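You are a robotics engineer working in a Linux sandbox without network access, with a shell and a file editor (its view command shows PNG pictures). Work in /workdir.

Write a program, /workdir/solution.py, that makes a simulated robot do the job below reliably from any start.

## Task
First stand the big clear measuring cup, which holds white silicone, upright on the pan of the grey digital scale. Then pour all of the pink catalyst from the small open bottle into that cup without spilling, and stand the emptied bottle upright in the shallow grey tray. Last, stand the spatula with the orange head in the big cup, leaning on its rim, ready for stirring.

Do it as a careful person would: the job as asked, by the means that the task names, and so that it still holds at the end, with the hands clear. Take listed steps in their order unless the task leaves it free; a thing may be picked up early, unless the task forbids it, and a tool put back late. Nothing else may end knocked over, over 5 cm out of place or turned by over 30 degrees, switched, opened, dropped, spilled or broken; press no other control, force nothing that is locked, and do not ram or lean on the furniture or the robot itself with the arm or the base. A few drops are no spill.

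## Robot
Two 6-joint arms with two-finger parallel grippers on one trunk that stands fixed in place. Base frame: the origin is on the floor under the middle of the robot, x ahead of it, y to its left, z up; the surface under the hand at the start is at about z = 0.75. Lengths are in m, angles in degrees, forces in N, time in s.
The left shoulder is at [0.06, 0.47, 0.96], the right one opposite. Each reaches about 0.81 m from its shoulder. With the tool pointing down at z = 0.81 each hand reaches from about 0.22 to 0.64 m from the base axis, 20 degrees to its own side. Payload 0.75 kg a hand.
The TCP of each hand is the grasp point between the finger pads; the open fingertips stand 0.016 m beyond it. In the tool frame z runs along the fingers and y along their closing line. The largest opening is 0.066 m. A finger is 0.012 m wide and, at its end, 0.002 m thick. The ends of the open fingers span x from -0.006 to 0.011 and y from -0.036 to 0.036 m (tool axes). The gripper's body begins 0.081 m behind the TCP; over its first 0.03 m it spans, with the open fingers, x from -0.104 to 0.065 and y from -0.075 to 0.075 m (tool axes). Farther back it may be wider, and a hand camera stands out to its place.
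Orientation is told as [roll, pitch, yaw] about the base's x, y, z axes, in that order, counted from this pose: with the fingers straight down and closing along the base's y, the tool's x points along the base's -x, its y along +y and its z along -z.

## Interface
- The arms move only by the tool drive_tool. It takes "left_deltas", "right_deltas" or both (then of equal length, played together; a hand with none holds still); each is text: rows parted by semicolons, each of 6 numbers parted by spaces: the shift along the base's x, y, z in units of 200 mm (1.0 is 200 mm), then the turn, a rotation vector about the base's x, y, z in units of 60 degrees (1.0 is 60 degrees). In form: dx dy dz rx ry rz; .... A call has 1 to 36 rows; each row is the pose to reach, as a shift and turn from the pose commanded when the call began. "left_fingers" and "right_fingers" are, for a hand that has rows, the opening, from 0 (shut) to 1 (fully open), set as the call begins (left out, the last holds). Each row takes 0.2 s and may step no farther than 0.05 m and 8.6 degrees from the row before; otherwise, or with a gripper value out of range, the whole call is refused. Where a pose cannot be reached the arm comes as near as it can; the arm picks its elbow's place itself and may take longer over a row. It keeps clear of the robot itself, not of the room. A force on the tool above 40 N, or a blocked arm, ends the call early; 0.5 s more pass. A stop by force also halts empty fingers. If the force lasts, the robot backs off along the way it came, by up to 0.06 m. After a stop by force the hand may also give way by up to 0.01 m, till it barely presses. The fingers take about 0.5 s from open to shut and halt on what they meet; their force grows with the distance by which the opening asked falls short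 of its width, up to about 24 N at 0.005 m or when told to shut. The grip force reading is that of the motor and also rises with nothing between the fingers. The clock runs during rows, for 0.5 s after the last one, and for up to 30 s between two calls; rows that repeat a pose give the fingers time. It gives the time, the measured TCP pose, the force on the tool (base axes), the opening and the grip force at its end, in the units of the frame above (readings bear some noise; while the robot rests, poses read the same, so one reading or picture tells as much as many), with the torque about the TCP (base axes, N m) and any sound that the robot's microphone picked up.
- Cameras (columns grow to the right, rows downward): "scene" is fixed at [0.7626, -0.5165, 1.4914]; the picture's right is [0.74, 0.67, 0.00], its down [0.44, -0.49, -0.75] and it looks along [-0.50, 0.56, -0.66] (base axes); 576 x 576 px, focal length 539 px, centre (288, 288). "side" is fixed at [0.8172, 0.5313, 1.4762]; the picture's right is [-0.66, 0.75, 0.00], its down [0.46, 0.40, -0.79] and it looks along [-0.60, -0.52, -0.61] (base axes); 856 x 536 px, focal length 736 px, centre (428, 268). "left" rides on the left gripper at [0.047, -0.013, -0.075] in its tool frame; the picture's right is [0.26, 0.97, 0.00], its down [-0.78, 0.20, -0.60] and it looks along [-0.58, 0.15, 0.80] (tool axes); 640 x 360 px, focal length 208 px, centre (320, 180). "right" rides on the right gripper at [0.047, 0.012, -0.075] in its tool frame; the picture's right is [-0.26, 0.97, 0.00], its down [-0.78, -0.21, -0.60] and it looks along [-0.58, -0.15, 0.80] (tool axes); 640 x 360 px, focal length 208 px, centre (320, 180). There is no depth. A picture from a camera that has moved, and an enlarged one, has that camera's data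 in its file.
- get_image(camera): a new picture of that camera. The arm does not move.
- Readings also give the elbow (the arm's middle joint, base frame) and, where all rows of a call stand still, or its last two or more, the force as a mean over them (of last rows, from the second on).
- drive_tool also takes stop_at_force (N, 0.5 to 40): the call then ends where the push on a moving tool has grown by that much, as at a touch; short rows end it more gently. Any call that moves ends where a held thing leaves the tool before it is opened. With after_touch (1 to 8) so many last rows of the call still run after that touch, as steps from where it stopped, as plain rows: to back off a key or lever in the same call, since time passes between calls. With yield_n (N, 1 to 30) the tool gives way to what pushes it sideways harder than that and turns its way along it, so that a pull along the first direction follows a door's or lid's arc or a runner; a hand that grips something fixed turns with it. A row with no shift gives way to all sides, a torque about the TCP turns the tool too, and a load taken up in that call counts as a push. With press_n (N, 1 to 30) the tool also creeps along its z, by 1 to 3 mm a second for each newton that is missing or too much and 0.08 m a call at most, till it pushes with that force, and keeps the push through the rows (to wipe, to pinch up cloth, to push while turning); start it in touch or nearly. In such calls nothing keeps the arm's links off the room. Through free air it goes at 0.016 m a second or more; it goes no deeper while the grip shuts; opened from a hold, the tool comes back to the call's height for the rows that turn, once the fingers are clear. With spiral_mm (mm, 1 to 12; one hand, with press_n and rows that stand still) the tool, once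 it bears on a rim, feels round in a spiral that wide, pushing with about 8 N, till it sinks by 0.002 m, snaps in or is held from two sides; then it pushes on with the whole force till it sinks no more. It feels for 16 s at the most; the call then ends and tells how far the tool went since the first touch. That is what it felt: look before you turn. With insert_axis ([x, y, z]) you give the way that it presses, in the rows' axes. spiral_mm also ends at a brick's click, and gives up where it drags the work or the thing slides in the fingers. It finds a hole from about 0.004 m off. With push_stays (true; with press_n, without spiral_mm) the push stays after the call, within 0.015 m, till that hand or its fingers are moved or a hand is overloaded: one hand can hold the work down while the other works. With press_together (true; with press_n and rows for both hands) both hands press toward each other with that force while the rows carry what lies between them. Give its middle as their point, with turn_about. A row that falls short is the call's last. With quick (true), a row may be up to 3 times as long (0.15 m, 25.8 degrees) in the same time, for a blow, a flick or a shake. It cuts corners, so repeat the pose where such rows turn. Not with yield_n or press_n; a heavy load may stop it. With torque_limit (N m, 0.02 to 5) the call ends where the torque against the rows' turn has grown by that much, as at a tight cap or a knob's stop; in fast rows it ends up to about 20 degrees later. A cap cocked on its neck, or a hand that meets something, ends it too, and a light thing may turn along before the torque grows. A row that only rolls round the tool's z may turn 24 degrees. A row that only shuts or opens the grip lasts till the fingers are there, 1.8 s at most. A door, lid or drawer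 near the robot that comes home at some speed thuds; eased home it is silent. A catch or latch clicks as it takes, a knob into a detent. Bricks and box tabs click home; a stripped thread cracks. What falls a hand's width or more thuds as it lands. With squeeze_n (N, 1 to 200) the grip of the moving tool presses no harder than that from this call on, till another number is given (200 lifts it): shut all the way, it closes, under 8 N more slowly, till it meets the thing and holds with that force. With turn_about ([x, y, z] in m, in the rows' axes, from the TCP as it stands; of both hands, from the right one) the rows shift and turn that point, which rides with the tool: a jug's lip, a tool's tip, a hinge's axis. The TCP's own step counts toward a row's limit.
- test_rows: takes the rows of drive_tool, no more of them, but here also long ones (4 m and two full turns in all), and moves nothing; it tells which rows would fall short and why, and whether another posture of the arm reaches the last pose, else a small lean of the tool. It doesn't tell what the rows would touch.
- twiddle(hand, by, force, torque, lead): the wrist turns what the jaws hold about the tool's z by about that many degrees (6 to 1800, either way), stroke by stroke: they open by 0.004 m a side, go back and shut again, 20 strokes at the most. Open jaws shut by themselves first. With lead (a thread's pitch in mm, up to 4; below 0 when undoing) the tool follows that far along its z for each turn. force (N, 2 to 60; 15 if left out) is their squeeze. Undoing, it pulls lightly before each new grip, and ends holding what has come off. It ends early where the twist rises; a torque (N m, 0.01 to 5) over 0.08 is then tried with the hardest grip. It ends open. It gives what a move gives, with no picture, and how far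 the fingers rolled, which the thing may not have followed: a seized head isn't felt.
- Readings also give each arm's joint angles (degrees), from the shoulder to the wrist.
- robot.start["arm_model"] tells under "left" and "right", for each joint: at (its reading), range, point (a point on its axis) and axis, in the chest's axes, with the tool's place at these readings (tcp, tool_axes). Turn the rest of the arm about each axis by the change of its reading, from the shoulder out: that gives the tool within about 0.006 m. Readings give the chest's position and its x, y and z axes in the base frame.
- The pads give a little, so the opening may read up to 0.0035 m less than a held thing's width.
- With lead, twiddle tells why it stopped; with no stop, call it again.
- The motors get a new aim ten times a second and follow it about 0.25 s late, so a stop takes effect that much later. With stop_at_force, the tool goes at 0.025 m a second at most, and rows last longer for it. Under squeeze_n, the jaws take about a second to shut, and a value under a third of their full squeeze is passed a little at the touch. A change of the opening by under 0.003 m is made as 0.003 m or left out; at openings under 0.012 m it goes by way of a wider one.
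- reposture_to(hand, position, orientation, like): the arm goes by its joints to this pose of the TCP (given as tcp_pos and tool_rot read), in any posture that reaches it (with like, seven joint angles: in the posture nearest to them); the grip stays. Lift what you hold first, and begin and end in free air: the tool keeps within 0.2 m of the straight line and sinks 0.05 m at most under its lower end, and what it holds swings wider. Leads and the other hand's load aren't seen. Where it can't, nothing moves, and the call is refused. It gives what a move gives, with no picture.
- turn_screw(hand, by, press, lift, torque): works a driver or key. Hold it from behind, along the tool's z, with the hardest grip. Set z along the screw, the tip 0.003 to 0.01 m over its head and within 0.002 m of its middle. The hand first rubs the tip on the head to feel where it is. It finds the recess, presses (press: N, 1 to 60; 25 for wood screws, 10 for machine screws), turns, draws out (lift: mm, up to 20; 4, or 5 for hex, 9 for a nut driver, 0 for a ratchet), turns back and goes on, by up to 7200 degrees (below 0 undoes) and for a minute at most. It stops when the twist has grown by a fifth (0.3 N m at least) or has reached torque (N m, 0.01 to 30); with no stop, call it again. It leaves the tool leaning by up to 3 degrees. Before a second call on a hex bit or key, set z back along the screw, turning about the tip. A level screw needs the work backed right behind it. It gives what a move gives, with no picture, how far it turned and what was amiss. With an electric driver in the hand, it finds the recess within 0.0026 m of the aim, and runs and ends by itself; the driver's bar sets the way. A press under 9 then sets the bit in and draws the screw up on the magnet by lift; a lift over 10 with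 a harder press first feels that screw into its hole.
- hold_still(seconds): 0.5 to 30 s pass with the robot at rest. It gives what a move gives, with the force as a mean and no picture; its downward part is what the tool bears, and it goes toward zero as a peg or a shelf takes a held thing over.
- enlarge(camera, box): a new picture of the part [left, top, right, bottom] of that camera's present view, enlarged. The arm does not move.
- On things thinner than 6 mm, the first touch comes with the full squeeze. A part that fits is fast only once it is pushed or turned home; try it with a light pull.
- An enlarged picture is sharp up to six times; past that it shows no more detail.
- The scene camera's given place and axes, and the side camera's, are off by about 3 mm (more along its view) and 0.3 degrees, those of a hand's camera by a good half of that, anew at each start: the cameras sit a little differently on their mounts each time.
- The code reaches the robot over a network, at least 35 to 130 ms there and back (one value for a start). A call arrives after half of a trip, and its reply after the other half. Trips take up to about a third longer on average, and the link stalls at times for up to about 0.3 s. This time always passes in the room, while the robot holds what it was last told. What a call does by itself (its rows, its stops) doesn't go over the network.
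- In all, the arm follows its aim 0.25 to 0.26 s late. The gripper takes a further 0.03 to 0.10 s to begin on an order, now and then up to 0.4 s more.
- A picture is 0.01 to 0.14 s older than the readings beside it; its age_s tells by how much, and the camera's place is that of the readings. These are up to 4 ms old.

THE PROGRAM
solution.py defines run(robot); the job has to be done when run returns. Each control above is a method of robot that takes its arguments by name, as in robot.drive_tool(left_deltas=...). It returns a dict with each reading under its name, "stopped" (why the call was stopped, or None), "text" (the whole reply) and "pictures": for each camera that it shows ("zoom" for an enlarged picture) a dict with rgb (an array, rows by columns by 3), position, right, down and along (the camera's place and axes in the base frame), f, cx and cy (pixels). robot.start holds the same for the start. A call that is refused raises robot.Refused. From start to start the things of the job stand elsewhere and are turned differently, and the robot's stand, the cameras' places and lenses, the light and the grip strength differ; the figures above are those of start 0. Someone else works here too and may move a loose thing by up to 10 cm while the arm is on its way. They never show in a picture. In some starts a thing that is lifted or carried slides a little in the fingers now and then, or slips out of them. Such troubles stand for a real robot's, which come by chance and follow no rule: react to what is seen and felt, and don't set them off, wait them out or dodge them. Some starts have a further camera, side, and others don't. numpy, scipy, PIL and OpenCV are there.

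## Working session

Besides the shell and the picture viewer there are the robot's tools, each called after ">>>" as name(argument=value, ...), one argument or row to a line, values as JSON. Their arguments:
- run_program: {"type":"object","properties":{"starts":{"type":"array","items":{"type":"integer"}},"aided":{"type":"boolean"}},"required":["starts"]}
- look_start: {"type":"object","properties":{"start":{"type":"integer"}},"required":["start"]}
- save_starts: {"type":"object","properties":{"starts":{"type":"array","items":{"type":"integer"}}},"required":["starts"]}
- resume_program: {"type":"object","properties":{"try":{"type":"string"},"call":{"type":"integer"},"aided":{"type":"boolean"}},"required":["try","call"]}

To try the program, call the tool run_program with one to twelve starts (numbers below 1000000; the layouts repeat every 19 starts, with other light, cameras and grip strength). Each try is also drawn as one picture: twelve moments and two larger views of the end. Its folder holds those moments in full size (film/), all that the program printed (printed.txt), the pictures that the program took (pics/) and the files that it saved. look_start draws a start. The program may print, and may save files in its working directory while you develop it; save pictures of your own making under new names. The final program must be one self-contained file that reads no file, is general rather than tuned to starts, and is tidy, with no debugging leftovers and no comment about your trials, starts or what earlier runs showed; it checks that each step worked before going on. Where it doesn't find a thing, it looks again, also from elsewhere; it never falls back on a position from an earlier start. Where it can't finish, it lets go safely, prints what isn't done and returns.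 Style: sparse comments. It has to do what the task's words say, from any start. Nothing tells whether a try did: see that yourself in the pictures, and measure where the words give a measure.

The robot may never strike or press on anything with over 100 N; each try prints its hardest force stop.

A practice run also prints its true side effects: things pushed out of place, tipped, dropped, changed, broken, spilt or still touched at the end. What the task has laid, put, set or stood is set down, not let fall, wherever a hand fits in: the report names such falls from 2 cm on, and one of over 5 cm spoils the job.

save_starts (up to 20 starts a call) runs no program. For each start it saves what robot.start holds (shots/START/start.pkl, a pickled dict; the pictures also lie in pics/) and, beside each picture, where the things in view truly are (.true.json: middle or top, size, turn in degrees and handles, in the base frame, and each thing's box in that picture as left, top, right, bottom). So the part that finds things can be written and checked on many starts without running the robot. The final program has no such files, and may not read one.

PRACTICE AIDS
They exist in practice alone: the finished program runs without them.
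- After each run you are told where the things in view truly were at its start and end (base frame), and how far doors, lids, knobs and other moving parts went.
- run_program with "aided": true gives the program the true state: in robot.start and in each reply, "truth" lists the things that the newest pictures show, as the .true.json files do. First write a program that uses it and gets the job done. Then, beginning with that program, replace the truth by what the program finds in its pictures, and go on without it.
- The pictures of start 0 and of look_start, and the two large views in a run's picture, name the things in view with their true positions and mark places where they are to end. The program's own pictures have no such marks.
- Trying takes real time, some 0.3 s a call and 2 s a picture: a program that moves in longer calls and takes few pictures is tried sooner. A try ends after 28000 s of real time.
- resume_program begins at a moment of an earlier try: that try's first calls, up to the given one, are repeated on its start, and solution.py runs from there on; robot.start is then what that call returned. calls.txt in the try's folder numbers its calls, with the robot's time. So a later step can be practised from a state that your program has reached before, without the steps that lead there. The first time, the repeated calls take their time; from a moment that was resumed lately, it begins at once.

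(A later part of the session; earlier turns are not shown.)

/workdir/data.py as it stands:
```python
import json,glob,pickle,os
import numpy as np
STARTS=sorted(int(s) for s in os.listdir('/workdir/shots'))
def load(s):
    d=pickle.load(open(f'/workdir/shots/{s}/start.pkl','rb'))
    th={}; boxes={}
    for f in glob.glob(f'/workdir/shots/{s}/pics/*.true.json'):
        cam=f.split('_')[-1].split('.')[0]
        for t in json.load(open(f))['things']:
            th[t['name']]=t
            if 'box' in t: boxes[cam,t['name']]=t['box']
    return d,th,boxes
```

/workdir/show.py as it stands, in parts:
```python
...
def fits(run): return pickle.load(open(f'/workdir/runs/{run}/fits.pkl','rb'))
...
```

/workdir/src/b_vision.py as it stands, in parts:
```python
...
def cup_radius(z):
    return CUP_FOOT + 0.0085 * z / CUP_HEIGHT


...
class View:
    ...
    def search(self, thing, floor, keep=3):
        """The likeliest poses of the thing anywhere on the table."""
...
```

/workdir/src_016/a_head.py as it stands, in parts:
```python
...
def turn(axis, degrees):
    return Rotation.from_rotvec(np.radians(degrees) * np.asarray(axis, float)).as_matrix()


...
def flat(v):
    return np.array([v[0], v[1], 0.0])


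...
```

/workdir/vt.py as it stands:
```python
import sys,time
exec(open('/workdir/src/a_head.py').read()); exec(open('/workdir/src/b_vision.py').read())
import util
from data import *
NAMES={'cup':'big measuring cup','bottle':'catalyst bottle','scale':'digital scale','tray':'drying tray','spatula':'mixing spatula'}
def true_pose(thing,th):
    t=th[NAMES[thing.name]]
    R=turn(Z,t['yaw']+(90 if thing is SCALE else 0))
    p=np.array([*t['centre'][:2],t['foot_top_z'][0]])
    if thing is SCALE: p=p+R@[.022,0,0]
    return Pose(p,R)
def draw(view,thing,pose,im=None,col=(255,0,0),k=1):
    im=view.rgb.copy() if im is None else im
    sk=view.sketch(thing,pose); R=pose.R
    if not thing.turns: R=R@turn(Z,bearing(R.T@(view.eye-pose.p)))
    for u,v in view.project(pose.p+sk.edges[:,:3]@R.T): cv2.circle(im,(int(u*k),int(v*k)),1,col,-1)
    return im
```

```bash
cd /workdir && for r in 016_start8 016_start11; do awk '$1<58' runs/$r/trace.txt | grep -v "scene\|side\|still\|TRUE [bts][orp]" | sed 's/  */ /g; s/ F \[[^]]*\]//' | cut -c1-160 | grep -v "go r" | head -52; done
```

```text
 0.0 TRUE cup [0.486, 0.244, 0.811] yaw 167.0 tilt 0
 0.0 TRUE scale [0.37, 0.05, 0.762] yaw -90.0 tilt 0
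 2.1 go l [ 0.296 0.428 1.08 90. 0. ] err [ 2.7 -1.5 -2.1] off [0. 0. 3. 0. 0.] w 0.0659 q [ 10 -21 0 108 0 95 1] #1
 5.7 fingers left 0.6 0.04
 5.7 find scale [0.389 0.05 0.75 ]
 13.4 go l [ 0.335 0.086 1.06 86.536 57.491] err [ 1.2 2.5 -2.9] off [0. 0. 3. 0. 0.] w 0.04 q [ 54 21 0 62 0 95 -57] #8
 15.0 go l [ 0.349 0.066 0.962 86.536 57.491] err [-0.6 -0.6 4.1] off [-1. -3. 6. -1. 1.] w 0.04 q [ 54 26 0 71 0 79 -58] #9
 15.0 fit 5 left scale 1.31 seen 0.87 [0.407 0.038 0.754] up [-3.5 0.6] yaw -2
 15.0 learn left [ 0.3 -0. 0.2 -1.7 2.2 -1.7] [-0.1 0.5 0.2 0.2 -0.1 -0.1]
 15.0 fit 5 left scale 1.31 seen 0.87 [0.39 0.049 0.75 ] up [ 0. -0.5] yaw -0
 15.0 sight scale [0.39 0.049 0.75 ]
 15.0 find cup [0.483 0.243 0.75 ]
 19.9 go l [ 0.335 0.086 1.06 86.536 57.491] err [ -6.3 1.4 -21.4] off [-1. -3. 6. -1. 1.] w 0.04 q [ 54 23 0 62 0 94 -58] #15
 21.2 go l [ 0.444 0.263 1.06 86. 90. ] err [ -6.7 -2. -15.8] off [0. 0. 3. 0. 0.] w 0.04 q [ 29 15 0 73 0 91 -90] #16
 23.0 go l [ 0.444 0.263 0.927 86. 90. ] err [-3.9 3.7 11.8] off [ 7. 2. 19. -5. 3.] w 0.04 q [ 28 14 0 95 0 63 -93] #17
 24.0 go l [ 0.444 0.263 0.927 86. 90. ] err [-2.8 3.2 -0.4] off [11. -2. 7. -4. 4.] w 0.04 q [ 28 16 0 95 0 63 -94] #18
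 24.0 fit 10 left cup 0.84 seen 0.91 [0.479 0.246 0.754] up [-0.7 -0.3] yaw -0
 24.0 learn left [ 0.3 0.2 0. -1.8 2.1 -1.9] [ 1.1 0.6 -0.2 0.6 0.3 0.1]
 24.0 fit 10 left cup 0.84 seen 0.91 [0.481 0.244 0.752] up [-0.6 -0.2] yaw -0
 24.0 sight cup [0.48 0.244 0.752]
 25.4 go l [ 0.442 0.265 0.909 86. 90. ] err [ 3.1 -0.1 3.5] off [11. -2. 7. -4. 4.] w 0.04 q [ 28 16 0 97 0 60 -94] #20
 25.4 fit 11 left cup 0.81 seen 0.90 [0.48 0.244 0.752] up [-0.4 -0.2] yaw -0
 25.4 sight cup [0.48 0.243 0.752]
 27.7 go l [ 0.441 0.264 0.839 86. 90. ] err [3.6 1.5 2.9] off [11. -2. 7. -4. 4.] w 0.04 q [ 28 23 0 102 0 48 -94] #22
 28.6 go l [ 0.441 0.264 0.839 86. 90. ] err [ 0.4 -0.6 0.1] off [ 7. -3. 4. -3. 5.] w 0.04 q [ 28 23 0 102 0 48 -94] #23
 28.6 fit 12 left cup 0.63 seen 0.76 [0.478 0.242 0.751] up [ 0. -0.7] yaw -0
 28.6 sight cup [0.478 0.241 0.751]
 30.6 TRUE cup [0.489, 0.249, 0.811] yaw 176.0 tilt 0
 30.6 fingers left 0 0.0038
 30.6 fit 13 left cup 0.72 seen 0.67 [0.009 0.037 0.094] up [-3.7 4.4] yaw 61
 32.4 TRUE cup [0.479, 0.253, 0.813] yaw 175.0 tilt 3
 32.4 go l [ 0.441 0.264 0.866 86. 90. ] err [ -8.5 2.9 -23.4] off [ 7. -3. 4. -3. 5.] w 0.0038 q [ 28 23 0 101 0 52 -95] #27
 33.7 TRUE cup [0.489, 0.249, 0.835] yaw 176.0 tilt 2
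 33.7 go l [ 0.441 0.264 0.866 86. 90. ] err [ 0.4 -1.3 -2.7] off [16. -6. 27. -5. 4.] w 0.0038 q [ 28 21 0 100 0 54 -94] #28
 33.7 fit 14 left cup 0.71 seen 0.68 [0.009 0.038 0.095] up [-2.9 3.6] yaw 61
 35.7 TRUE cup [0.49, 0.248, 0.87] yaw 176.0 tilt 2
 35.7 go l [ 0.441 0.264 0.901 86. 90. ] err [ 2.2 -2.2 -2.4] off [16. -6. 27. -5. 4.] w 0.0038 q [ 28 18 0 96 0 60 -94] #30
 35.7 fit 15 left cup 0.67 seen 0.70 [0.008 0.037 0.091] up [-2.1 3.7] yaw 61
 40.9 TRUE cup [0.409, 0.058, 0.889] yaw 153.0 tilt 1
 40.9 go l [ 0.363 0.083 0.901 86. 90. ] err [ 7.4 3.1 14.7] off [16. -6. 27. -5. 4.] w 0.0038 q [ 51 26 0 81 0 65 -94] #33
 42.0 TRUE cup [0.401, 0.054, 0.875] yaw 151.0 tilt 1
 42.0 go l [ 0.363 0.083 0.901 86. 90. ] err [ 0.6 -0.8 1.9] off [ 8. -9. 13. -4. 5.] w 0.0038 q [ 52 28 0 80 0 65 -95] #34
 42.0 fit 17 left cup 0.65 seen 0.71 [0.01 0.038 0.095] up [-3.4 3.6] yaw 61
 43.6 TRUE cup [0.403, 0.053, 0.865] yaw 151.0 tilt 1
 43.6 go l [ 0.363 0.083 0.887 86. 90. ] err [ 1.9 -2.1 5.4] off [ 8. -9. 13. -4. 5.] w 0.0038 q [ 52 28 0 81 0 64 -95] #36
 44.8 TRUE cup [0.403, 0.053, 0.851] yaw 151.0 tilt 1
 44.8 go l [ 0.363 0.083 0.879 86. 90. ] err [ 1.6 -2.1 -0.2] off [ 8. -9. 7. -4. 5.] w 0.0038 q [ 52 29 0 82 0 61 -95] #37
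 45.7 TRUE cup [0.403, 0.053, 0.848] yaw 151.0 tilt 1
 45.7 go l [ 0.363 0.083 0.876 86. 90. ] err [ 1.4 -2. -0.2] off [ 8. -9. 7. -4. 5.] w 0.0038 q [ 52 30 0 83 0 61 -95] #38
 46.7 TRUE cup [0.403, 0.053, 0.846] yaw 151.0 tilt 1
 46.7 go l [ 0.363 0.083 0.873 86. 90. ] err [ 1.7 -2.5 -0. ] off [ 8. -9. 7. -4. 5.] w 0.0038 q [ 52 30 0 83 0 60 -95] #39
 47.7 TRUE cup [0.403, 0.053, 0.842] yaw 151.0 tilt 1
 0.0 TRUE cup [0.516, 0.272, 0.811] yaw -69.0 tilt 0
 0.0 TRUE scale [0.37, 0.1, 0.762] yaw -90.0 tilt 0
 1.9 go l [ 0.296 0.428 1.08 90. 0. ] err [ 2.3 -2. -1.8] off [0. 0. 3. 0. 0.] w 0.0659 q [ 10 -21 0 108 0 94 0] #1
 5.2 fingers left 0.6 0.0402
 5.2 find scale [0.391 0.099 0.75 ]
 12.4 go l [ 0.35 0.113 1.06 86.536 57.288] err [-0.3 3.5 -3.1] off [0. 0. 3. 0. 0.] w 0.0402 q [ 51 18 0 66 0 94 -57] #8
 14.0 go l [ 0.35 0.113 0.962 86.536 57.288] err [ 1. -1.7 4.4] off [ 0. -4. 6. -1. 0.] w 0.0402 q [ 51 19 0 83 0 74 -57] #9
 14.0 fit 5 left scale 1.29 seen 0.91 [0.399 0.095 0.75 ] up [-1.8 -0.5] yaw -3
 14.0 learn left [ 0.3 -0.1 0. -1.1 0.9 -2.3] [-0. 0.3 0.2 0.1 -0. -0.1]
 14.0 fit 5 left scale 1.28 seen 0.92 [0.391 0.099 0.75 ] up [ 0. -0.3] yaw -1
 14.0 sight scale [0.391 0.099 0.75 ]
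 14.0 find cup [0.514 0.271 0.75 ]
 18.7 go l [ 0.35 0.113 1.06 86.536 57.288] err [-2.5 -0.5 -6.3] off [ 0. -4. 6. -1. 0.] w 0.0402 q [ 51 19 0 66 0 92 -57] #15
 20.0 go l [ 0.474 0.289 1.06 86. 90. ] err [ -1.6 -2.6 -14.5] off [0. 0. 3. 0. 0.] w 0.0402 q [ 24 18 0 68 0 92 -90] #16
 21.7 go l [ 0.474 0.289 0.927 86. 90. ] err [-3. 3.3 10.7] off [ 2. 3. 17. -3. 3.] w 0.0402 q [ 23 17 0 91 0 66 -94] #17
 22.7 go l [ 0.474 0.289 0.927 86. 90. ] err [-2.1 2.5 2.4] off [ 5. -1. 7. -2. 4.] w 0.0402 q [ 23 18 0 91 0 66 -94] #18
 22.7 fit 10 left cup 0.81 seen 0.91 [0.513 0.273 0.753] up [-0.3 -0.6] yaw -0
 22.7 learn left [ 0.3 0. 0. -1.3 0.8 -2.3] [ 0.4 0.4 0. 0.2 0.1 -0. ]
 22.7 fit 10 left cup 0.81 seen 0.91 [0.514 0.272 0.752] up [-0.2 -0.5] yaw -0
 22.7 sight cup [0.513 0.272 0.752]
 24.1 go l [ 0.474 0.289 0.909 86. 90. ] err [1.8 1. 4.6] off [ 5. -1. 7. -2. 4.] w 0.0402 q [ 23 20 0 92 0 63 -94] #20
 24.1 fit 11 left cup 0.82 seen 0.90 [0.513 0.273 0.753] up [0.2 0.4] yaw 0
 24.1 sight cup [0.513 0.274 0.753]
 26.3 go l [ 0.473 0.291 0.84 86. 90. ] err [1.5 0.5 5.2] off [ 5. -1. 7. -2. 4.] w 0.0402 q [ 23 25 0 97 0 52 -94] #22
 27.3 go l [ 0.473 0.291 0.84 86. 90. ] err [-0.1 1. -1.1] off [ 3. -1. 2. -1. 4.] w 0.0402 q [ 23 26 0 98 0 52 -94] #23
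 27.3 fit 12 left cup 0.64 seen 0.75 [0.512 0.273 0.752] up [ 0.4 -0.1] yaw -0
 27.3 sight cup [0.512 0.273 0.752]
 29.2 TRUE cup [0.518, 0.281, 0.812] yaw -56.0 tilt 2
 29.2 fingers left 0 0.0027
 29.2 fit 13 left cup 0.75 seen 0.70 [0.01 0.038 0.092] up [-3.4 3.3] yaw 66
 30.9 TRUE cup [0.509, 0.284, 0.813] yaw -57.0 tilt 3
 30.9 go l [ 0.473 0.291 0.867 86. 90. ] err [ -7.5 3.2 -23.8] off [ 3. -1. 2. -1. 4.] w 0.0027 q [ 23 26 0 97 0 55 -94] #27
 32.3 TRUE cup [0.517, 0.28, 0.836] yaw -58.0 tilt 2
 32.3 go l [ 0.473 0.291 0.867 86. 90. ] err [ 0.4 0.3 -1.8] off [11. -4. 25. -4. 4.] w 0.0027 q [ 23 24 0 95 0 57 -94] #28
 32.3 fit 14 left cup 0.75 seen 0.70 [0.009 0.035 0.09 ] up [-1.6 4.2] yaw 66
 34.3 TRUE cup [0.519, 0.279, 0.87] yaw -58.0 tilt 2
 34.3 go l [ 0.473 0.291 0.901 86. 90. ] err [ 2.2 -0.8 -2.2] off [11. -4. 25. -4. 4.] w 0.0027 q [ 23 21 0 92 0 62 -94] #30
 34.3 fit 15 left cup 0.74 seen 0.70 [0.009 0.035 0.09 ] up [-1.7 4.4] yaw 66
 39.1 TRUE cup [0.402, 0.107, 0.874] yaw -82.0 tilt 1
 39.1 go l [ 0.362 0.132 0.901 86. 90. ] err [5.2 2.6 1.2] off [11. -4. 25. -4. 4.] w 0.0027 q [ 48 22 0 91 0 63 -94] #33
 40.1 TRUE cup [0.399, 0.102, 0.874] yaw -83.0 tilt 1
 40.1 go l [ 0.362 0.132 0.901 86. 90. ] err [ 1.9 -1.3 0.2] off [ 6. -7. 24. -4. 5.] w 0.0027 q [ 48 21 0 92 0 62 -94] #34
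 40.1 fit 17 left cup 0.66 seen 0.72 [0.009 0.035 0.09 ] up [-1.6 4.2] yaw 66
 41.6 TRUE cup [0.4, 0.101, 0.869] yaw -83.0 tilt 2
 41.6 go l [ 0.362 0.132 0.887 86. 90. ] err [ 2.3 -1.8 8.8] off [ 6. -7. 24. -4. 5.] w 0.0027 q [ 48 21 0 93 0 60 -94] #36
 42.9 TRUE cup [0.401, 0.1, 0.864] yaw -83.0 tilt 2
 42.9 go l [ 0.362 0.132 0.879 86. 90. ] err [ 3.4 -2.8 10.3] off [ 6. -7. 15. -4. 5.] w 0.0027 q [ 48 22 0 94 0 57 -94] #37
 43.9 TRUE cup [0.401, 0.1, 0.861] yaw -83.0 tilt 3
 43.9 go l [ 0.362 0.132 0.876 86. 90. ] err [ 3.3 -2.8 10.7] off [ 6. -7. 15. -4. 5.] w 0.0027 q [ 48 22 0 94 0 56 -94] #38
 44.8 TRUE cup [0.401, 0.1, 0.858] yaw -83.0 tilt 3
 44.8 go l [ 0.362 0.132 0.873 86. 90. ] err [ 3. -2.4 10.5] off [ 6. -7. 15. -4. 5.] w 0.0027 q [ 48 22 0 95 0 56 -94] #39
 45.8 TRUE cup [0.401, 0.1, 0.855] yaw -83.0 tilt 2
```

```bash
cd /workdir && cat > t_cup.py <<'E'
from vt import *
import pickle,glob
np.set_printoptions(suppress=True,precision=0,linewidth=200)
for run in sorted(sum([glob.glob('runs/%s_start*'%a) for a in sys.argv[1:]],[])):
    T=pickle.load(open(run+'/track.pkl','rb')); T=[(t,name,tr,arms) for (t,name,tr,_),(_,_,_,arms) in zip(T,T[1:]) if arms]
    k=[i for i,x in enumerate(T) if x[3][0][2]<0.012]; a,b=k[0],k[-1]
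    loc=lambda i,j: T[j][3][0][1].T@(np.array(T[i][2]['cup']['centre'])-T[j][3][0][0])*1000
    c0=np.array(T[0][2]['cup']['centre']); R=T[a][3][0][1]
    sc=T[b][2]['scale']; pan=np.array(sc['centre'])+turn(Z,sc['yaw']+90)@[.022,0,0]
    Rb=T[b][3][0][1]; c=np.array(T[b+2][2]['cup']['centre']); ce=np.array(T[-1][2]['cup']['centre'])
    print(run[5:].ljust(12),'before',loc(a-1,a-1),'pinched',loc(a,a),'down',loc(b,b),'placed(tool)',(Rb.T@flat(c-pan)*1000)[:2],'base',(c-pan)[:2]*1000,'end',(ce-pan)[:2]*1000)
E
python t_cup.py 014 016
```

```text
014_start0   before [-4. 43. 36.] pinched [ 7. 39. 36.] down [ 8. 38. 35.] placed(tool) [7. 2.] base [6. 3.] end [18. -6.]
014_start2   before [-3. 43. 39.] pinched [ 7. 40. 38.] down [ 7. 39. 35.] placed(tool) [8. 4.] base [8. 3.] end [4. 6.]
014_start3   before [-3. 48. 37.] pinched [ 7. 46. 36.] down [ 9. 44. 37.] placed(tool) [7. 2.] base [7. 2.] end [14. -2.]
014_start5   before [-1. 44. 35.] pinched [-1. 44. 33.] down [ 1. 42. 33.] placed(tool) [1. 2.] base [2. 0.] end [ 5. -3.]
014_start6   before [ 1. 47. 37.] pinched [11. 43. 36.] down [12. 41. 36.] placed(tool) [6. 6.] base [9. 0.] end [9. 0.]
014_start7   before [-5. 41. 36.] pinched [ 8. 39. 36.] down [ 7. 37. 35.] placed(tool) [9. 2.] base [8. 4.] end [8. 4.]
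016_start10  before [ 3. 40. 29.] pinched [ 1. 38. 29.] down [-1. 37. 28.] placed(tool) [-2. -2.] base [-3.  0.] end [-1. -3.]
016_start11  before [-0. 45. 31.] pinched [ 8. 43. 30.] down [ 9. 41. 30.] placed(tool) [8. 9.] base [12. -2.] end [22.  1.]
016_start12  before [ 0. 42. 32.] pinched [ 6. 43. 31.] down [ 6. 42. 30.] placed(tool) [4. 2.] base [4. 2.] end [2. 7.]
016_start6   before [ 0. 47. 31.] pinched [11. 43. 31.] down [12. 40. 30.] placed(tool) [6. 5.] base [8. 1.] end [10.  0.]
016_start7   before [-4. 40. 31.] pinched [ 9. 39. 30.] down [ 8. 39. 31.] placed(tool) [-2.  4.] base [ 1. -5.] end [ 3. -5.]
016_start8   before [ 5. 46. 32.] pinched [13. 46. 31.] down [15. 43. 30.] placed(tool) [10.  6.] base [12.  1.] end [21.  1.]
```

```bash
cd /workdir && cat >> t_cup.py <<'E'
    F=[f for f in pickle.load(open(run+'/fits.pkl','rb')) if f[2]=='cup' and np.linalg.norm(f[9])<.2]
    print('        nominal',F[0][3][0]*1000,'fits foot',[(f[4][0]*1000).round().astype(int).tolist() for f in F],'rim x',[round((f[4][0]+f[4][1][:,2]*.1)[0]*1000) for f in F])
E
python t_cup.py 014 016 | cut -c1-200
```

```text
014_start0   before [-4. 43. 36.] pinched [ 7. 39. 36.] down [ 8. 38. 35.] placed(tool) [7. 2.] base [6. 3.] end [18. -6.]Traceback (most recent call last):
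  File "/workdir/t_cup.py", line 13, in <module>
    print('        nominal',F[0][3][0]*1000,'fits foot',[(f[4][0]*1000).round().astype(int).tolist() for f in F],'rim x',[round((f[4][0]+f[4][1][:,2]*.1)[0]*1000) for f in F])
                            ~^^^
IndexError: list index out of range
```

```bash
cd /workdir && python t_cup.py 016 | cut -c1-200
```

```text
016_start10  before [ 3. 40. 29.] pinched [ 1. 38. 29.] down [-1. 37. 28.] placed(tool) [-2. -2.] base [-3.  0.] end [-1. -3.]
        nominal [-0. 38. 87.] fits foot [[1, 37, 91], [1, 37, 92], [0, 35, 90], [0, 35, 90]] rim x [3, 3, 3, 3]
016_start11  before [-0. 45. 31.] pinched [ 8. 43. 30.] down [ 9. 41. 30.] placed(tool) [8. 9.] base [12. -2.] end [22.  1.]
        nominal [ 0. 37. 88.] fits foot [[10, 38, 92], [9, 35, 90], [9, 35, 90], [9, 35, 90]] rim x [4, 6, 6, 6]
016_start12  before [ 0. 42. 32.] pinched [ 6. 43. 31.] down [ 6. 42. 30.] placed(tool) [4. 2.] base [4. 2.] end [2. 7.]
        nominal [ 0. 37. 90.] fits foot [[5, 37, 92], [6, 36, 93], [6, 37, 94], [6, 37, 94]] rim x [7, 6, 5, 5]
016_start6   before [ 0. 47. 31.] pinched [11. 43. 31.] down [12. 40. 30.] placed(tool) [6. 5.] base [8. 1.] end [10.  0.]
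        nominal [ 0. 38. 87.] fits foot [[8, 39, 92], [8, 34, 91], [10, 35, 92], [10, 36, 93]] rim x [5, 5, 4, 5]
016_start7   before [-4. 40. 31.] pinched [ 9. 39. 30.] down [ 8. 39. 31.] placed(tool) [-2.  4.] base [ 1. -5.] end [ 3. -5.]
        nominal [-0. 37. 89.] fits foot [[8, 35, 91], [10, 36, 92], [10, 36, 92], [11, 36, 93]] rim x [7, 6, 6, 7]
016_start8   before [ 5. 46. 32.] pinched [13. 46. 31.] down [15. 43. 30.] placed(tool) [10.  6.] base [12.  1.] end [21.  1.]
        nominal [-0. 37. 89.] fits foot [[9, 37, 94], [9, 38, 95], [8, 37, 91], [10, 38, 95]] rim x [3, 3, 5, 4]
```

```bash
cd /workdir && cat > t_block.py <<'E'
from vt import *
import pickle,glob
np.set_printoptions(suppress=True,precision=0,linewidth=200)
face=np.array([(x,y,-.081) for x in np.linspace(-.104,0,27) for y in np.linspace(-.05,.05,21)])
for run in sorted(sum([glob.glob('runs/%s_start*'%a) for a in sys.argv[1:]],[])):
    T=pickle.load(open(run+'/track.pkl','rb')); T=[(t,name,tr,arms) for (t,name,tr,_),(_,_,_,arms) in zip(T,T[1:]) if arms]
    k=[i for i,x in enumerate(T) if .009<x[3][1][2]<0.019 and x[2]['spatula']['tilt']>40]
    if not k: continue
    print(run[5:]); c0=np.array(T[k[0]][2]['cup']['centre'])
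    for i in [k[-1]-6,k[-1]-3,k[-1],k[-1]+1,k[-1]+2,k[-1]+3,k[-1]+4]:
        t,name,tr,arms=T[i]; p,R,w=arms[1]; c=np.array(tr['cup']['centre']); P=p+face@R.T; P=P[P[:,2]<c[2]+.061]
        d=(np.hypot(*(P-c)[:,:2].T)-cup_radius(P[:,2]-.775)-.002).min() if len(P) else 9
        s=tr['spatula']; 
        print('   %.0f'%t,name[:5],'w %.0f'%(w*1000),'block gap %.0f'%(d*1000),'cup',(c-c0)*1000,'tcp-cup',(p-c)*1000,'spat-cup',(np.array(s['centre'])-c)*1000,s['tilt'],'low %.0f'%((s['foot_top_z'][0]-.775)*1000))
E
python t_block.py 014 016 | cut -c1-150
```

```text
014_start0
   262 drive w 14 block gap 50 cup [12. -9.  0.] tcp-cup [ 36. -43. 110.] spat-cup [ 29. -26.  62.] 87 low 13
   265 drive w 14 block gap 49 cup [12. -9.  0.] tcp-cup [ 35. -42. 100.] spat-cup [ 27. -25.  52.] 87 low 3
   268 drive w 14 block gap 48 cup [12. -9.  0.] tcp-cup [ 35. -42.  99.] spat-cup [ 27. -25.  52.] 87 low 3
   269 drive w 20 block gap 49 cup [12. -9.  0.] tcp-cup [ 35. -42.  96.] spat-cup [ 25. -23.  49.] 87 low 2
   271 drive w 26 block gap 49 cup [12. -9.  0.] tcp-cup [ 35. -42.  96.] spat-cup [ 23. -21.  46.] 87 low 2
   272 drive w 34 block gap 49 cup [12. -9.  0.] tcp-cup [ 35. -42.  95.] spat-cup [ 23. -21.  46.] 87 low 2
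   274 drive w 40 block gap 49 cup [12. -9.  0.] tcp-cup [ 36. -43.  95.] spat-cup [ 23. -21.  46.] 87 low 2
014_start2
   253 drive w 13 block gap 40 cup [-4.  3. -1.] tcp-cup [-51.  19. 118.] spat-cup [-35.  20.  64.] 86 low 16
   256 drive w 13 block gap 40 cup [-6.  4.  0.] tcp-cup [-50.  18. 105.] spat-cup [-33.  19.  51.] 86 low 3
   259 drive w 13 block gap 38 cup [-6.  4.  0.] tcp-cup [-50.  19. 105.] spat-cup [-33.  19.  51.] 86 low 3
   262 drive w 20 block gap 39 cup [-4.  3. -1.] tcp-cup [-51.  19. 105.] spat-cup [-27.  16.  48.] 87 low 2
   263 drive w 26 block gap 39 cup [-4.  3. -1.] tcp-cup [-50.  19. 106.] spat-cup [-25.  15.  46.] 87 low 2
   265 drive w 33 block gap 39 cup [-4.  3. -1.] tcp-cup [-50.  19. 106.] spat-cup [-25.  15.  46.] 87 low 2
   266 drive w 39 block gap 38 cup [-4.  3. -1.] tcp-cup [-52.  20. 106.] spat-cup [-25.  15.  46.] 87 low 2
014_start3
   303 drive w 13 block gap 46 cup [ 3. -2.  0.] tcp-cup [ 38. -38. 116.] spat-cup [ 31. -26.  68.] 89 low 18
   306 drive w 13 block gap 46 cup [ 6. -4.  1.] tcp-cup [ 35. -36. 100.] spat-cup [ 28. -25.  51.] 88 low 3
   309 drive w 13 block gap 44 cup [ 6. -4.  1.] tcp-cup [ 35. -36.  99.] spat-cup [ 28. -25.  51.] 88 low 3
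   311 drive w 20 block gap 45 cup [ 7. -4.  0.] tcp-cup [ 35. -36.  99.] spat-cup [23. 12. 38.] 58 low 4
   312 drive w 26 block gap 45 cup [ 7. -4.  0.] tcp-cup [ 35. -37.  98.] spat-cup [23. 12. 38.] 58 low 4
   314 drive w 33 block gap 46 cup [ 7. -4.  0.] tcp-cup [ 35. -37.  98.] spat-cup [23. 12. 38.] 58 low 4
   315 drive w 39 block gap 45 cup [ 7. -4.  0.] tcp-cup [ 37. -38.  97.] spat-cup [23. 12. 38.] 58 low 4
014_start5
   265 drive w 13 block gap 46 cup [ 2. -2.  0.] tcp-cup [ 38. -49. 123.] spat-cup [ 33. -27.  70.] 89 low 22
   268 drive w 13 block gap 46 cup [ 4. -4.  1.] tcp-cup [ 36. -47. 106.] spat-cup [ 30. -26.  54.] 89 low 6
   271 drive w 13 block gap 46 cup [ 6. -5.  2.] tcp-cup [ 34. -47. 102.] spat-cup [ 28. -25.  50.] 89 low 4
   273 drive w 20 block gap 46 cup [ 3. -3.  0.] tcp-cup [ 36. -48. 104.] spat-cup [ 26. -14.  46.] 86 low 2
   275 drive w 26 block gap 46 cup [ 3. -3.  0.] tcp-cup [ 36. -48. 104.] spat-cup [ 26. -14.  46.] 86 low 2
   276 drive w 33 block gap 46 cup [ 3. -3.  0.] tcp-cup [ 36. -48. 104.] spat-cup [ 26. -14.  46.] 86 low 2
   278 drive w 39 block gap 46 cup [ 3. -3.  0.] tcp-cup [ 36. -48. 104.] spat-cup [ 26. -14.  46.] 86 low 2
016_start11
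   437 drive w 13 block gap 31 cup [0. 0. 0.] tcp-cup [ 45.  -8. 113.] spat-cup [39.  1. 61.] 78 low 12
   440 drive w 13 block gap 29 cup [2. 0. 1.] tcp-cup [ 43.  -8. 103.] spat-cup [37.  1. 52.] 78 low 4
   443 drive w 13 block gap 29 cup [2. 0. 1.] tcp-cup [ 43.  -8. 103.] spat-cup [37.  1. 52.] 78 low 4
   444 drive w 23 block gap 29 cup [ 4. -1.  0.] tcp-cup [ 42.  -8. 101.] spat-cup [ 18. -20.  54.] 74 low 7
   446 drive w 39 block gap 29 cup [ 4. -1.  0.] tcp-cup [ 42.  -8. 101.] spat-cup [29. -2. 46.] 65 low 5
   448 drive w 39 block gap 9000 cup [8. 2. 0.] tcp-cup [ 45. -28. 150.] spat-cup [11. 23. 38.] 58 low 4
   451 drive w 39 block gap 9000 cup [8. 2. 0.] tcp-cup [ -73. -110.  234.] spat-cup [11. 23. 38.] 58 low 4
016_start12
   272 drive w 13 block gap 34 cup [-2.  2.  0.] tcp-cup [-25.  36. 114.] spat-cup [-17.  33.  58.] 77 low 10
   275 drive w 13 block gap 32 cup [-2.  2.  0.] tcp-cup [-25.  37. 108.] spat-cup [-17.  34.  52.] 77 low 4
   278 drive w 13 block gap 30 cup [-2.  2.  0.] tcp-cup [-24.  37. 107.] spat-cup [-17.  34.  52.] 77 low 4
   280 drive w 24 block gap 32 cup [-4.  5.  0.] tcp-cup [-23.  34. 104.] spat-cup [-1. 25. 38.] 58 low 4
   282 drive w 40 block gap 32 cup [-4.  5.  0.] tcp-cup [-23.  34. 104.] spat-cup [-1. 25. 38.] 58 low 4
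   284 drive w 40 block gap 9000 cup [-4.  5.  0.] tcp-cup [-38.  35. 148.] spat-cup [-1. 25. 38.] 58 low 4
   287 drive w 40 block gap 9000 cup [-4.  5.  0.] tcp-cup [ -76. -102.  226.] spat-cup [-1. 25. 38.] 58 low 4
016_start8
   408 drive w 14 block gap 36 cup [0. 0. 0.] tcp-cup [ 44. -11. 130.] spat-cup [36. -4. 70.] 75 low 22
   411 drive w 14 block gap 34 cup [0. 0. 0.] tcp-cup [ 45. -11. 120.] spat-cup [36. -5. 60.] 75 low 12
   414 drive w 14 block gap 32 cup [0. 0. 0.] tcp-cup [ 45. -11. 113.] spat-cup [36. -4. 53.] 75 low 5
   416 drive w 24 block gap 35 cup [6. 0. 1.] tcp-cup [ 38. -10. 111.] spat-cup [27.  3. 39.] 58 low 4
   417 drive w 39 block gap 35 cup [6. 0. 1.] tcp-cup [ 38. -10. 111.] spat-cup [27.  3. 39.] 58 low 4
   420 drive w 39 block gap 9000 cup [6. 0. 1.] tcp-cup [ 45. -28. 161.] spat-cup [27.  3. 39.] 58 low 4
   423 drive w 39 block gap 9000 cup [6. 0. 1.] tcp-cup [ -79. -105.  232.] spat-cup [27.  3. 39.] 58 low 4
```

```bash
cd /workdir && for r in 016_start8 016_start11 016_start12; do grep " go r" runs/$r/trace.txt | tail -3 | head -1 | sed 's/  */ /g' | cut -c1-100; done; awk '$1>215 && $1<262' runs/016_start8/trace.txt | grep -v " fit \|still\|TRUE" | sed 's/  */ /g' | cut -c1-175 | head -40
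```

```text
 419.9 go r [ 0.458 0.021 1.026 15. -168. ] err [ 0.2 1.8 -28.5] off [-5. 10. 9. -2. -0.] F [0.4, 1.
 448.2 go r [ 0.457 0.073 1.016 15. -168. ] err [ 1.8 0.4 -30.4] off [-2. 4. 15. -2. 5.] F [-0.5, -1
 284.2 go r [ 0.453 0.142 1.022 15. 168. ] err [ 2.7 -0.4 -37.6] off [ 3. -2. 10. -1. 3.] F [-1.6, -
 215.2 go r [ 0.245 -0.314 0.808 90. 94.385] err [ 4. -1.5 1.4] off [ 4. 7. 1. -3. 1.] F [-8.0, -5.2, 5.3] w 0.04 q [ 40 3 0 143 0 32 95] #159
 216.1 go r [ 0.245 -0.314 0.808 90. 94.385] err [ 5. -0.5 -0.3] off [-0. 8. -1. -2. -1.] F [-8.3, -7.5, 2.9] w 0.04 q [ 40 4 0 142 0 32 94] #160
 217.1 go r [ 0.245 -0.314 0.808 90. 94.385] err [ 4.3 -0.8 0. ] off [-5. 9. -0. -2. -1.] F [-7.8, -7.0, 2.4] w 0.04 q [ 40 4 0 142 0 32 93] #161
 218.1 go r [ 0.245 -0.314 0.808 90. 94.385] err [5.1 0.5 0.4] off [-9. 9. -1. -2. -1.] F [-7.4, -7.9, 2.9] w 0.04 q [ 40 4 0 142 0 33 93] #162
 219.2 go r [ 0.245 -0.314 0.789 90. 94.385] err [7.8 2.6 2.5] off [-9. 9. -1. -2. -1.] F [0.2, -0.7, 6.9] w 0.04 q [ 40 8 0 142 0 28 93] #163
 220.2 go r [ 0.245 -0.314 0.781 90. 94.385] err [ 8.5 3. -0. ] off [-9. 9. -3. -2. -1.] F [1.0, 1.3, 7.9] w 0.04 q [ 40 10 0 142 0 26 93] #164
 221.2 go r [ 0.245 -0.314 0.778 90. 94.385] err [8.6 3.2 0.5] off [-9. 9. -3. -2. -1.] F [1.7, 1.0, 8.4] w 0.04 q [ 40 11 0 142 0 25 93] #165
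 222.1 go r [ 0.245 -0.314 0.775 90. 94.385] err [8.5 3.1 0.8] off [-9. 9. -3. -2. -1.] F [2.4, 2.1, 7.4] w 0.04 q [ 40 12 0 142 0 25 93] #166
 223.1 go r [ 0.245 -0.314 0.772 90. 94.385] err [ 8.4 3.2 -0.2] off [-9. 9. -3. -2. -1.] F [0.6, 2.1, 7.5] w 0.04 q [ 40 12 0 142 0 24 93] #167
 224.1 go r [ 0.245 -0.314 0.769 90. 94.385] err [8.3 3. 0.1] off [-9. 9. -3. -2. -1.] F [0.0, 0.4, 8.3] w 0.04 q [ 40 13 0 142 0 23 93] #168
 225.0 go r [ 0.245 -0.314 0.766 90. 94.385] err [8.7 3.2 3. ] off [-9. 9. -3. -2. -1.] F [-1.2, -3.1, 27.1] w 0.0408 q [ 40 13 0 142 0 23 93] #169
 226.2 !! drive_tool stopped in row 2 (right hand): the force on the tool passed its limit at 44 N (the readings are from after the stop); the commanded pose is now the measur
 226.2 MISHAP stopped in row 2 (right hand): the force on the tool passed its limit at 44 N (the readings are from after the stop); the commanded pose is now the measured one
 228.2 go r [ 0.253 -0.311 0.91 88.497 93.518] err [-1.3 0.5 -7.3] off [ 3. 6. -2. 0. 0.] F [2.2, 0.6, -10.1] w 0.04 q [ 40 -10 0 134 0 56 94] #171
 230.3 go r [ 0.253 -0.311 1.06 88.497 93.518] err [ 2.3 4.2 -9.1] off [ 3. 6. -2. 0. 0.] F [2.2, 0.0, -8.1] w 0.04 q [ 40 -19 0 111 0 87 94] #172
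 232.3 go r [ 0.296 -0.428 1.08 90. 0. ] err [-5.2 -1. -4.1] off [0. 0. 3. 0. 0.] F [4.4, 1.5, -4.5] w 0.04 q [ 10 -21 0 109 0 94 0] #173
 233.7 fingers right 0.6 0.04
 233.7 find spatula [ 0.278 -0.359 0.75 ]
 238.7 go r [ 0.246 -0.314 1.06 90. 94.644] err [-3.8 -3.9 1.7] off [0. 0. 3. 0. 0.] F [6.6, 3.2, 5.9] w 0.04 q [ 40 -21 0 111 0 91 94] #179
 240.9 go r [ 0.246 -0.314 0.896 90. 94.644] err [-1.3 -1.1 5. ] off [ 4. 4. 1. -2. 1.] F [-0.1, 0.7, 6.5] w 0.04 q [ 40 -13 0 137 0 54 96] #180
 240.9 learn right [-0.8 -0.2 0.3 1.2 1.1 -1.3] [-0.3 -1.6 1.8 2.4 0.6 -1.2]
 240.9 sight spatula [ 0.278 -0.359 0.75 ]
 242.6 go r [ 0.246 -0.315 0.821 90. 94.329] err [ 0.1 -0.9 4.5] off [ 4. 4. 1. -2. 1.] F [1.2, 2.7, 7.8] w 0.04 q [ 40 0 0 143 0 36 96] #182
 242.6 sight spatula [ 0.277 -0.358 0.751]
 243.8 go r [ 0.245 -0.314 0.807 90. 94.465] err [ 5.2 -2.3 3.2] off [ 4. 4. 1. -2. 1.] F [-2.1, -0.5, 7.0] w 0.04 q [ 40 3 0 143 0 32 95] #184
 244.7 go r [ 0.245 -0.314 0.807 90. 94.465] err [ 4.2 -2.7 -1.1] off [-1. 6. -2. -1. -1.] F [-6.7, -7.3, 3.8] w 0.04 q [ 40 4 0 142 0 32 94] #185
 245.9 go r [ 0.245 -0.314 0.807 90. 94.465] err [ 4.5 0.7 -0.1] off [-6. 9. -1. -1. -2.] F [-8.0, -6.7, 3.9] w 0.04 q [ 40 4 0 142 0 33 93] #186
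 246.9 go r [ 0.245 -0.314 0.807 90. 94.465] err [4.7 0.8 0.1] off [-10. 8. -1. -2. -1.] F [-2.6, -2.0, 5.2] w 0.04 q [ 40 4 0 142 0 33 94] #187
 248.0 go r [ 0.245 -0.314 0.788 90. 94.465] err [7.9 2.8 2. ] off [-10. 8. -1. -2. -1.] F [2.5, 1.1, 7.6] w 0.04 q [ 40 8 0 142 0 28 94] #188
 249.0 go r [ 0.245 -0.314 0.78 90. 94.465] err [ 7.6 2.6 -0.3] off [-10. 8. -3. -2. -1.] F [0.8, 2.2, 6.7] w 0.04 q [ 40 11 0 142 0 26 94] #189
 250.0 go r [ 0.245 -0.314 0.777 90. 94.465] err [7.8 2.8 0.2] off [-10. 8. -3. -2. -1.] F [1.2, 3.2, 6.8] w 0.04 q [ 40 11 0 142 0 25 94] #190
 250.9 go r [ 0.245 -0.314 0.774 90. 94.465] err [8. 2.4 0.1] off [-10. 8. -3. -2. -1.] F [0.8, 1.6, 6.8] w 0.04 q [ 40 12 0 142 0 25 94] #191
 251.9 go r [ 0.245 -0.314 0.771 90. 94.465] err [ 7.8 2.4 -0.3] off [-10. 8. -3. -2. -1.] F [1.6, 1.0, 7.5] w 0.04 q [ 40 13 0 142 0 24 94] #192
 252.8 go r [ 0.245 -0.314 0.768 90. 94.465] err [7.8 2.5 0.7] off [-10. 8. -3. -2. -1.] F [0.6, 0.7, 7.6] w 0.04 q [ 40 13 0 142 0 23 94] #193
 253.8 go r [ 0.245 -0.314 0.765 90. 94.465] err [8. 2.5 3.3] off [-10. 8. -3. -2. -1.] F [-0.9, -1.9, 22.2] w 0.0405 q [ 40 13 0 142 0 23 94] #194
 255.1 !! drive_tool stopped in row 2 (right hand): the force on the tool passed its limit at 44 N (the readings are from after the stop); the commanded pose is now the measur
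 255.1 MISHAP stopped in row 2 (right hand): the force on the tool passed its limit at 44 N (the readings are from after the stop); the commanded pose is now the measured one
 257.2 go r [ 0.253 -0.311 0.91 88.609 93.705] err [-2. -0.6 -7.7] off [ 3. 6. -2. 0. 0.] F [2.3, 0.0, -9.8] w 0.04 q [ 40 -10 0 134 0 56 94] #196
 259.4 go r [ 0.253 -0.311 1.06 88.609 93.705] err [ 1.5 3.2 -9.1] off [ 3. 6. -2. 0. 0.] F [2.8, 1.6, -8.3] w 0.04 q [ 40 -19 0 112 0 87 94] #197
 261.4 go r [ 0.296 -0.428 1.08 90. 0. ] err [-4.5 -0.4 -4.9] off [0. 0. 3. 0. 0.] F [3.1, 2.6, -7.2] w 0.04 q [ 10 -21 0 109 0 94 0] #198
```

```bash
cd /workdir && grep "TRUE spat\|MISHAP\|find spat\|touch right" runs/016_start8/trace.txt | sed 's/  */ /g' | cut -c1-100 | head -24; echo; grep "TRUE spat\|MISHAP\|find spat\|touch right" runs/016_start11/trace.txt | sed 's/  */ /g' | cut -c1-100 | head -30
```

```text
 0.0 TRUE spatula [0.281, -0.357, 0.754] yaw -55.0 tilt 0
 191.4 touch right 3.1
 204.6 find spatula [ 0.278 -0.359 0.75 ]
 226.2 MISHAP stopped in row 2 (right hand): the force on the tool passed its limit at 44 N (the rea
 233.7 find spatula [ 0.278 -0.359 0.75 ]
 255.1 MISHAP stopped in row 2 (right hand): the force on the tool passed its limit at 44 N (the rea
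 262.7 find spatula [ 0.278 -0.359 0.75 ]
 285.6 touch right 0.9
 286.7 TRUE spatula [0.284, -0.355, 0.754] yaw -56.0 tilt 0
 286.7 MISHAP stopped in row 1 (right hand): the force on the tool passed its limit at 46 N (the rea
 294.1 find spatula [ 0.281 -0.357 0.75 ]
 312.5 touch right 1.3
 313.7 MISHAP stopped in row 1 (right hand): the force on the tool passed its limit at 40 N (the rea
 315.6 TRUE spatula [0.28, -0.355, 0.888] yaw -56.0 tilt 1
 317.8 TRUE spatula [0.285, -0.35, 1.038] yaw -56.0 tilt 1
 319.8 TRUE spatula [0.348, -0.416, 1.06] yaw 11.0 tilt 3
 321.4 TRUE spatula [0.348, -0.421, 0.754] yaw 17.0 tilt 0
 321.4 find spatula [ 0.346 -0.423 0.75 ]
 340.1 MISHAP stopped in row 2 (right hand): the force on the tool passed its limit at 48 N (the rea
 346.5 find spatula [ 0.346 -0.423 0.75 ]
 364.9 touch right 1.5
 366.7 TRUE spatula [0.35, -0.424, 0.754] yaw 19.0 tilt 1
 368.4 TRUE spatula [0.341, -0.423, 0.771] yaw 19.0 tilt 1
 370.6 TRUE spatula [0.343, -0.42, 0.884] yaw 19.0 tilt 2

 0.0 TRUE spatula [0.296, -0.307, 0.754] yaw 77.0 tilt 0
 194.2 touch right 3.1
 208.2 find spatula [ 0.295 -0.307 0.75 ]
 228.5 MISHAP stopped in row 2 (right hand): the force on the tool passed its limit at 42 N (the rea
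 235.4 find spatula [ 0.295 -0.307 0.75 ]
 253.9 MISHAP stopped in row 2 (right hand): the force on the tool passed its limit at 42 N (the rea
 260.7 find spatula [ 0.295 -0.307 0.75 ]
 278.9 MISHAP stopped in row 1 (right hand): the force on the tool passed its limit at 41 N (the rea
 285.7 find spatula [ 0.295 -0.307 0.75 ]
 304.1 MISHAP stopped in row 2 (right hand): the force on the tool passed its limit at 42 N (the rea
 310.7 find spatula [ 0.295 -0.307 0.75 ]
 329.2 touch right -0.0
 333.0 TRUE spatula [0.289, -0.31, 0.773] yaw 77.0 tilt 1
 335.6 TRUE spatula [0.284, -0.327, 0.754] yaw 80.0 tilt 0
 335.6 MISHAP stopped in row 6 (right hand): the held thing left the tool; the commanded pose is now
 343.0 find spatula [ 0.283 -0.327 0.75 ]
 364.2 MISHAP stopped in row 2 (right hand): the force on the tool passed its limit at 40 N (the rea
 371.1 find spatula [ 0.283 -0.327 0.75 ]
 392.0 touch right -0.1
 393.9 TRUE spatula [0.286, -0.327, 0.754] yaw 80.0 tilt 0
 395.6 TRUE spatula [0.28, -0.33, 0.774] yaw 80.0 tilt 1
 397.7 TRUE spatula [0.281, -0.33, 0.888] yaw 80.0 tilt 2
 399.9 TRUE spatula [0.287, -0.327, 1.037] yaw 80.0 tilt 1
 405.2 TRUE spatula [0.399, -0.318, 1.043] yaw -168.0 tilt 1
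 412.8 TRUE spatula [0.296, -0.073, 1.059] yaw -159.0 tilt 76
 417.6 TRUE spatula [0.437, 0.096, 1.027] yaw 164.0 tilt 86
 419.0 TRUE spatula [0.434, 0.098, 1.027] yaw 165.0 tilt 86
 420.1 TRUE spatula [0.432, 0.098, 1.037] yaw 161.0 tilt 87
 421.1 TRUE spatula [0.429, 0.096, 1.043] yaw 159.0 tilt 87
 422.8 TRUE spatula [0.427, 0.095, 1.038] yaw 158.0 tilt 88
```

```bash
cd /workdir && cat > t_touch.py <<'E'
import re,sys,glob,numpy as np
for run in sorted(sum([glob.glob('runs/%s_start*'%a) for a in sys.argv[1:]],[])):
    seq=[]
    for l in open(run+'/trace.txt'):
        m=re.search(r'go (\w) \[(.*?)\] err \[(.*?)\] off \[(.*?)\] F \[(.*?)\]',l)
        if m:
            s=np.array(m[2].split(),float); e=np.array(m[3].split(),float); F=np.array(m[5].split(','),float); o=np.array(m[4].split(),float)
            seq.append((m[1],s,e,F,o))
        elif 'touch' in l or 'passed its limit' in l and 'MISHAP' in l:
            q=[x for x in seq[-9:] if np.allclose(x[1][:2],seq[-1][1][:2])]
            if len(q)>3: print(run[5:].replace('start',''),q[-1][0],'x%.2f p%.0f'%(q[-1][1][0],q[-1][1][3]),'STOP' if 'MISHAP' in l else l.split()[-1],' '.join('%.0f/%.1f'%(x[3][2],x[2][2]-x[4][2]) for x in q))
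            seq=[]
E
python t_touch.py 016 | cut -c1-140
```

```text
016_10 l x0.36 p86 1.8 4/-5.5 4/-5.3 4/-4.5 3/-5.1 3/-4.8 5/-4.1 8/-1.8 13/0.8 6/-4.1
016_10 r x0.38 p36 1.0 8/-5.6 7/-5.0 8/-4.8 8/-3.8 8/-4.5 8/-4.4 9/-5.0 11/-2.0 4/-5.0
016_11 l x0.36 p86 1.8 3/-5.0 4/-4.4 4/-4.6 3/-4.3 4/-4.0 6/-4.1 8/-1.1 15/1.8 3/-4.1
016_11 r x0.30 p36 3.1 7/-5.2 8/-7.2 9/-7.7 8/-7.4 7/-7.5 8/-7.3 10/-4.7 14/-1.8 1/-7.4
016_11 r x0.28 p90 STOP 8/2.0 7/1.1 7/0.9 7/1.1 7/0.4 7/0.4 7/0.2 12/1.3 27/4.1
016_11 r x0.28 p90 STOP 7/0.6 8/0.6 7/1.4 7/0.7 7/0.7 7/0.7 8/0.4 25/2.9
016_11 r x0.28 p90 STOP 8/1.8 8/1.6 7/1.2 7/0.5 8/0.6 7/0.6 6/0.6 23/3.0 40/5.9
016_11 r x0.28 p90 STOP 6/0.5 7/0.7 7/0.7 8/0.1 7/0.2 8/0.7 8/0.7 23/2.7
016_11 r x0.28 p90 -0.0 8/0.6 7/1.4 7/0.7 8/0.7 7/1.4 8/0.8 21/3.0 38/5.8 14/1.0
016_11 r x0.27 p90 STOP 8/0.5 6/0.3 7/0.8 7/1.0 7/0.9 7/1.1 7/0.9 7/0.8 24/2.8
016_11 r x0.27 p90 -0.1 8/-0.2 7/0.6 7/0.6 7/0.8 7/0.4 7/0.1 19/1.9 36/4.8 17/0.2
016_11 r x0.45 p15 -0.1 7/-9.2 7/-8.7 6/-9.0 5/-9.6 6/-8.9 6/-8.3 8/-6.0 8/-3.1 4/-8.3
016_12 l x0.46 p86 1.0 4/-7.9 4/-8.5 4/-7.4 3/-8.4 4/-8.4 3/-8.3 6/-6.4 9/-4.1 2/-8.2
016_12 r x0.39 p36 2.6 8/-6.2 7/-4.9 7/-3.6 7/-5.0 7/-5.0 8/-5.8 10/-4.2 12/-1.3 3/-5.9
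016_12 r x0.56 p90 2.9 1/-4.9 5/-1.8 5/-1.1 5/-2.0 5/-1.6 6/-2.1 4/-0.4 9/2.0 7/-2.2
016_12 r x0.47 p15 4.5 6/-6.1 6/-8.6 5/-8.0 6/-6.4 6/-6.2 7/-5.0 7/-2.1 8/0.5 4/-5.0
016_6 l x0.41 p86 3.4 4/-4.6 3/-4.7 3/-4.8 2/-5.4 4/-5.0 5/-3.7 10/-1.6 11/1.4 4/-3.7
016_6 r x0.31 p36 2.1 7/-6.7 8/-7.1 7/-7.1 8/-6.8 8/-6.7 8/-6.7 10/-7.2 11/-4.0 3/-7.1
016_7 l x0.36 p86 -1.2 3/-6.1 3/-6.2 4/-5.5 4/-6.3 4/-6.7 3/-6.6 7/-4.0 12/-1.1 0/-6.7
016_8 l x0.36 p86 1.4 5/-7.2 4/-7.2 4/-7.0 5/-7.3 4/-7.5 5/-7.1 7/-4.5 13/-2.6 7/-7.1
016_8 r x0.41 p36 3.1 7/-5.6 8/-5.9 8/-5.7 8/-5.7 7/-5.1 7/-5.0 10/-2.9 12/0.2 1/-5.1
016_8 r x0.24 p90 STOP 2/0.0 3/1.4 7/3.5 8/3.0 8/3.5 7/3.8 8/2.8 8/3.1 27/6.0
016_8 r x0.24 p90 STOP 4/0.9 5/1.1 8/3.0 7/2.7 7/3.2 7/3.1 8/2.7 8/3.7 22/6.3
016_8 r x0.24 p90 0.9 7/3.4 8/2.9 7/3.0 8/2.6 8/2.5 11/3.0 28/5.9 38/8.9 16/3.0
016_8 r x0.25 p90 1.3 8/2.5 7/3.4 7/3.0 7/3.0 8/2.5 8/2.2 16/4.4 34/7.2 11/2.3
016_8 r x0.29 p90 STOP 2/1.1 8/3.6 7/2.8 7/3.1 8/3.1 7/2.2 8/2.9 15/4.1 34/6.8
016_8 r x0.29 p90 1.5 8/3.1 8/2.6 7/3.1 7/3.4 8/3.3 7/3.0 18/4.7 35/7.4 18/3.1
016_8 r x0.45 p15 -3.9 5/-6.9 6/-5.1 6/-4.7 6/-5.0 6/-6.2 6/-5.1 7/-4.4 6/-3.4 6/-3.9
```

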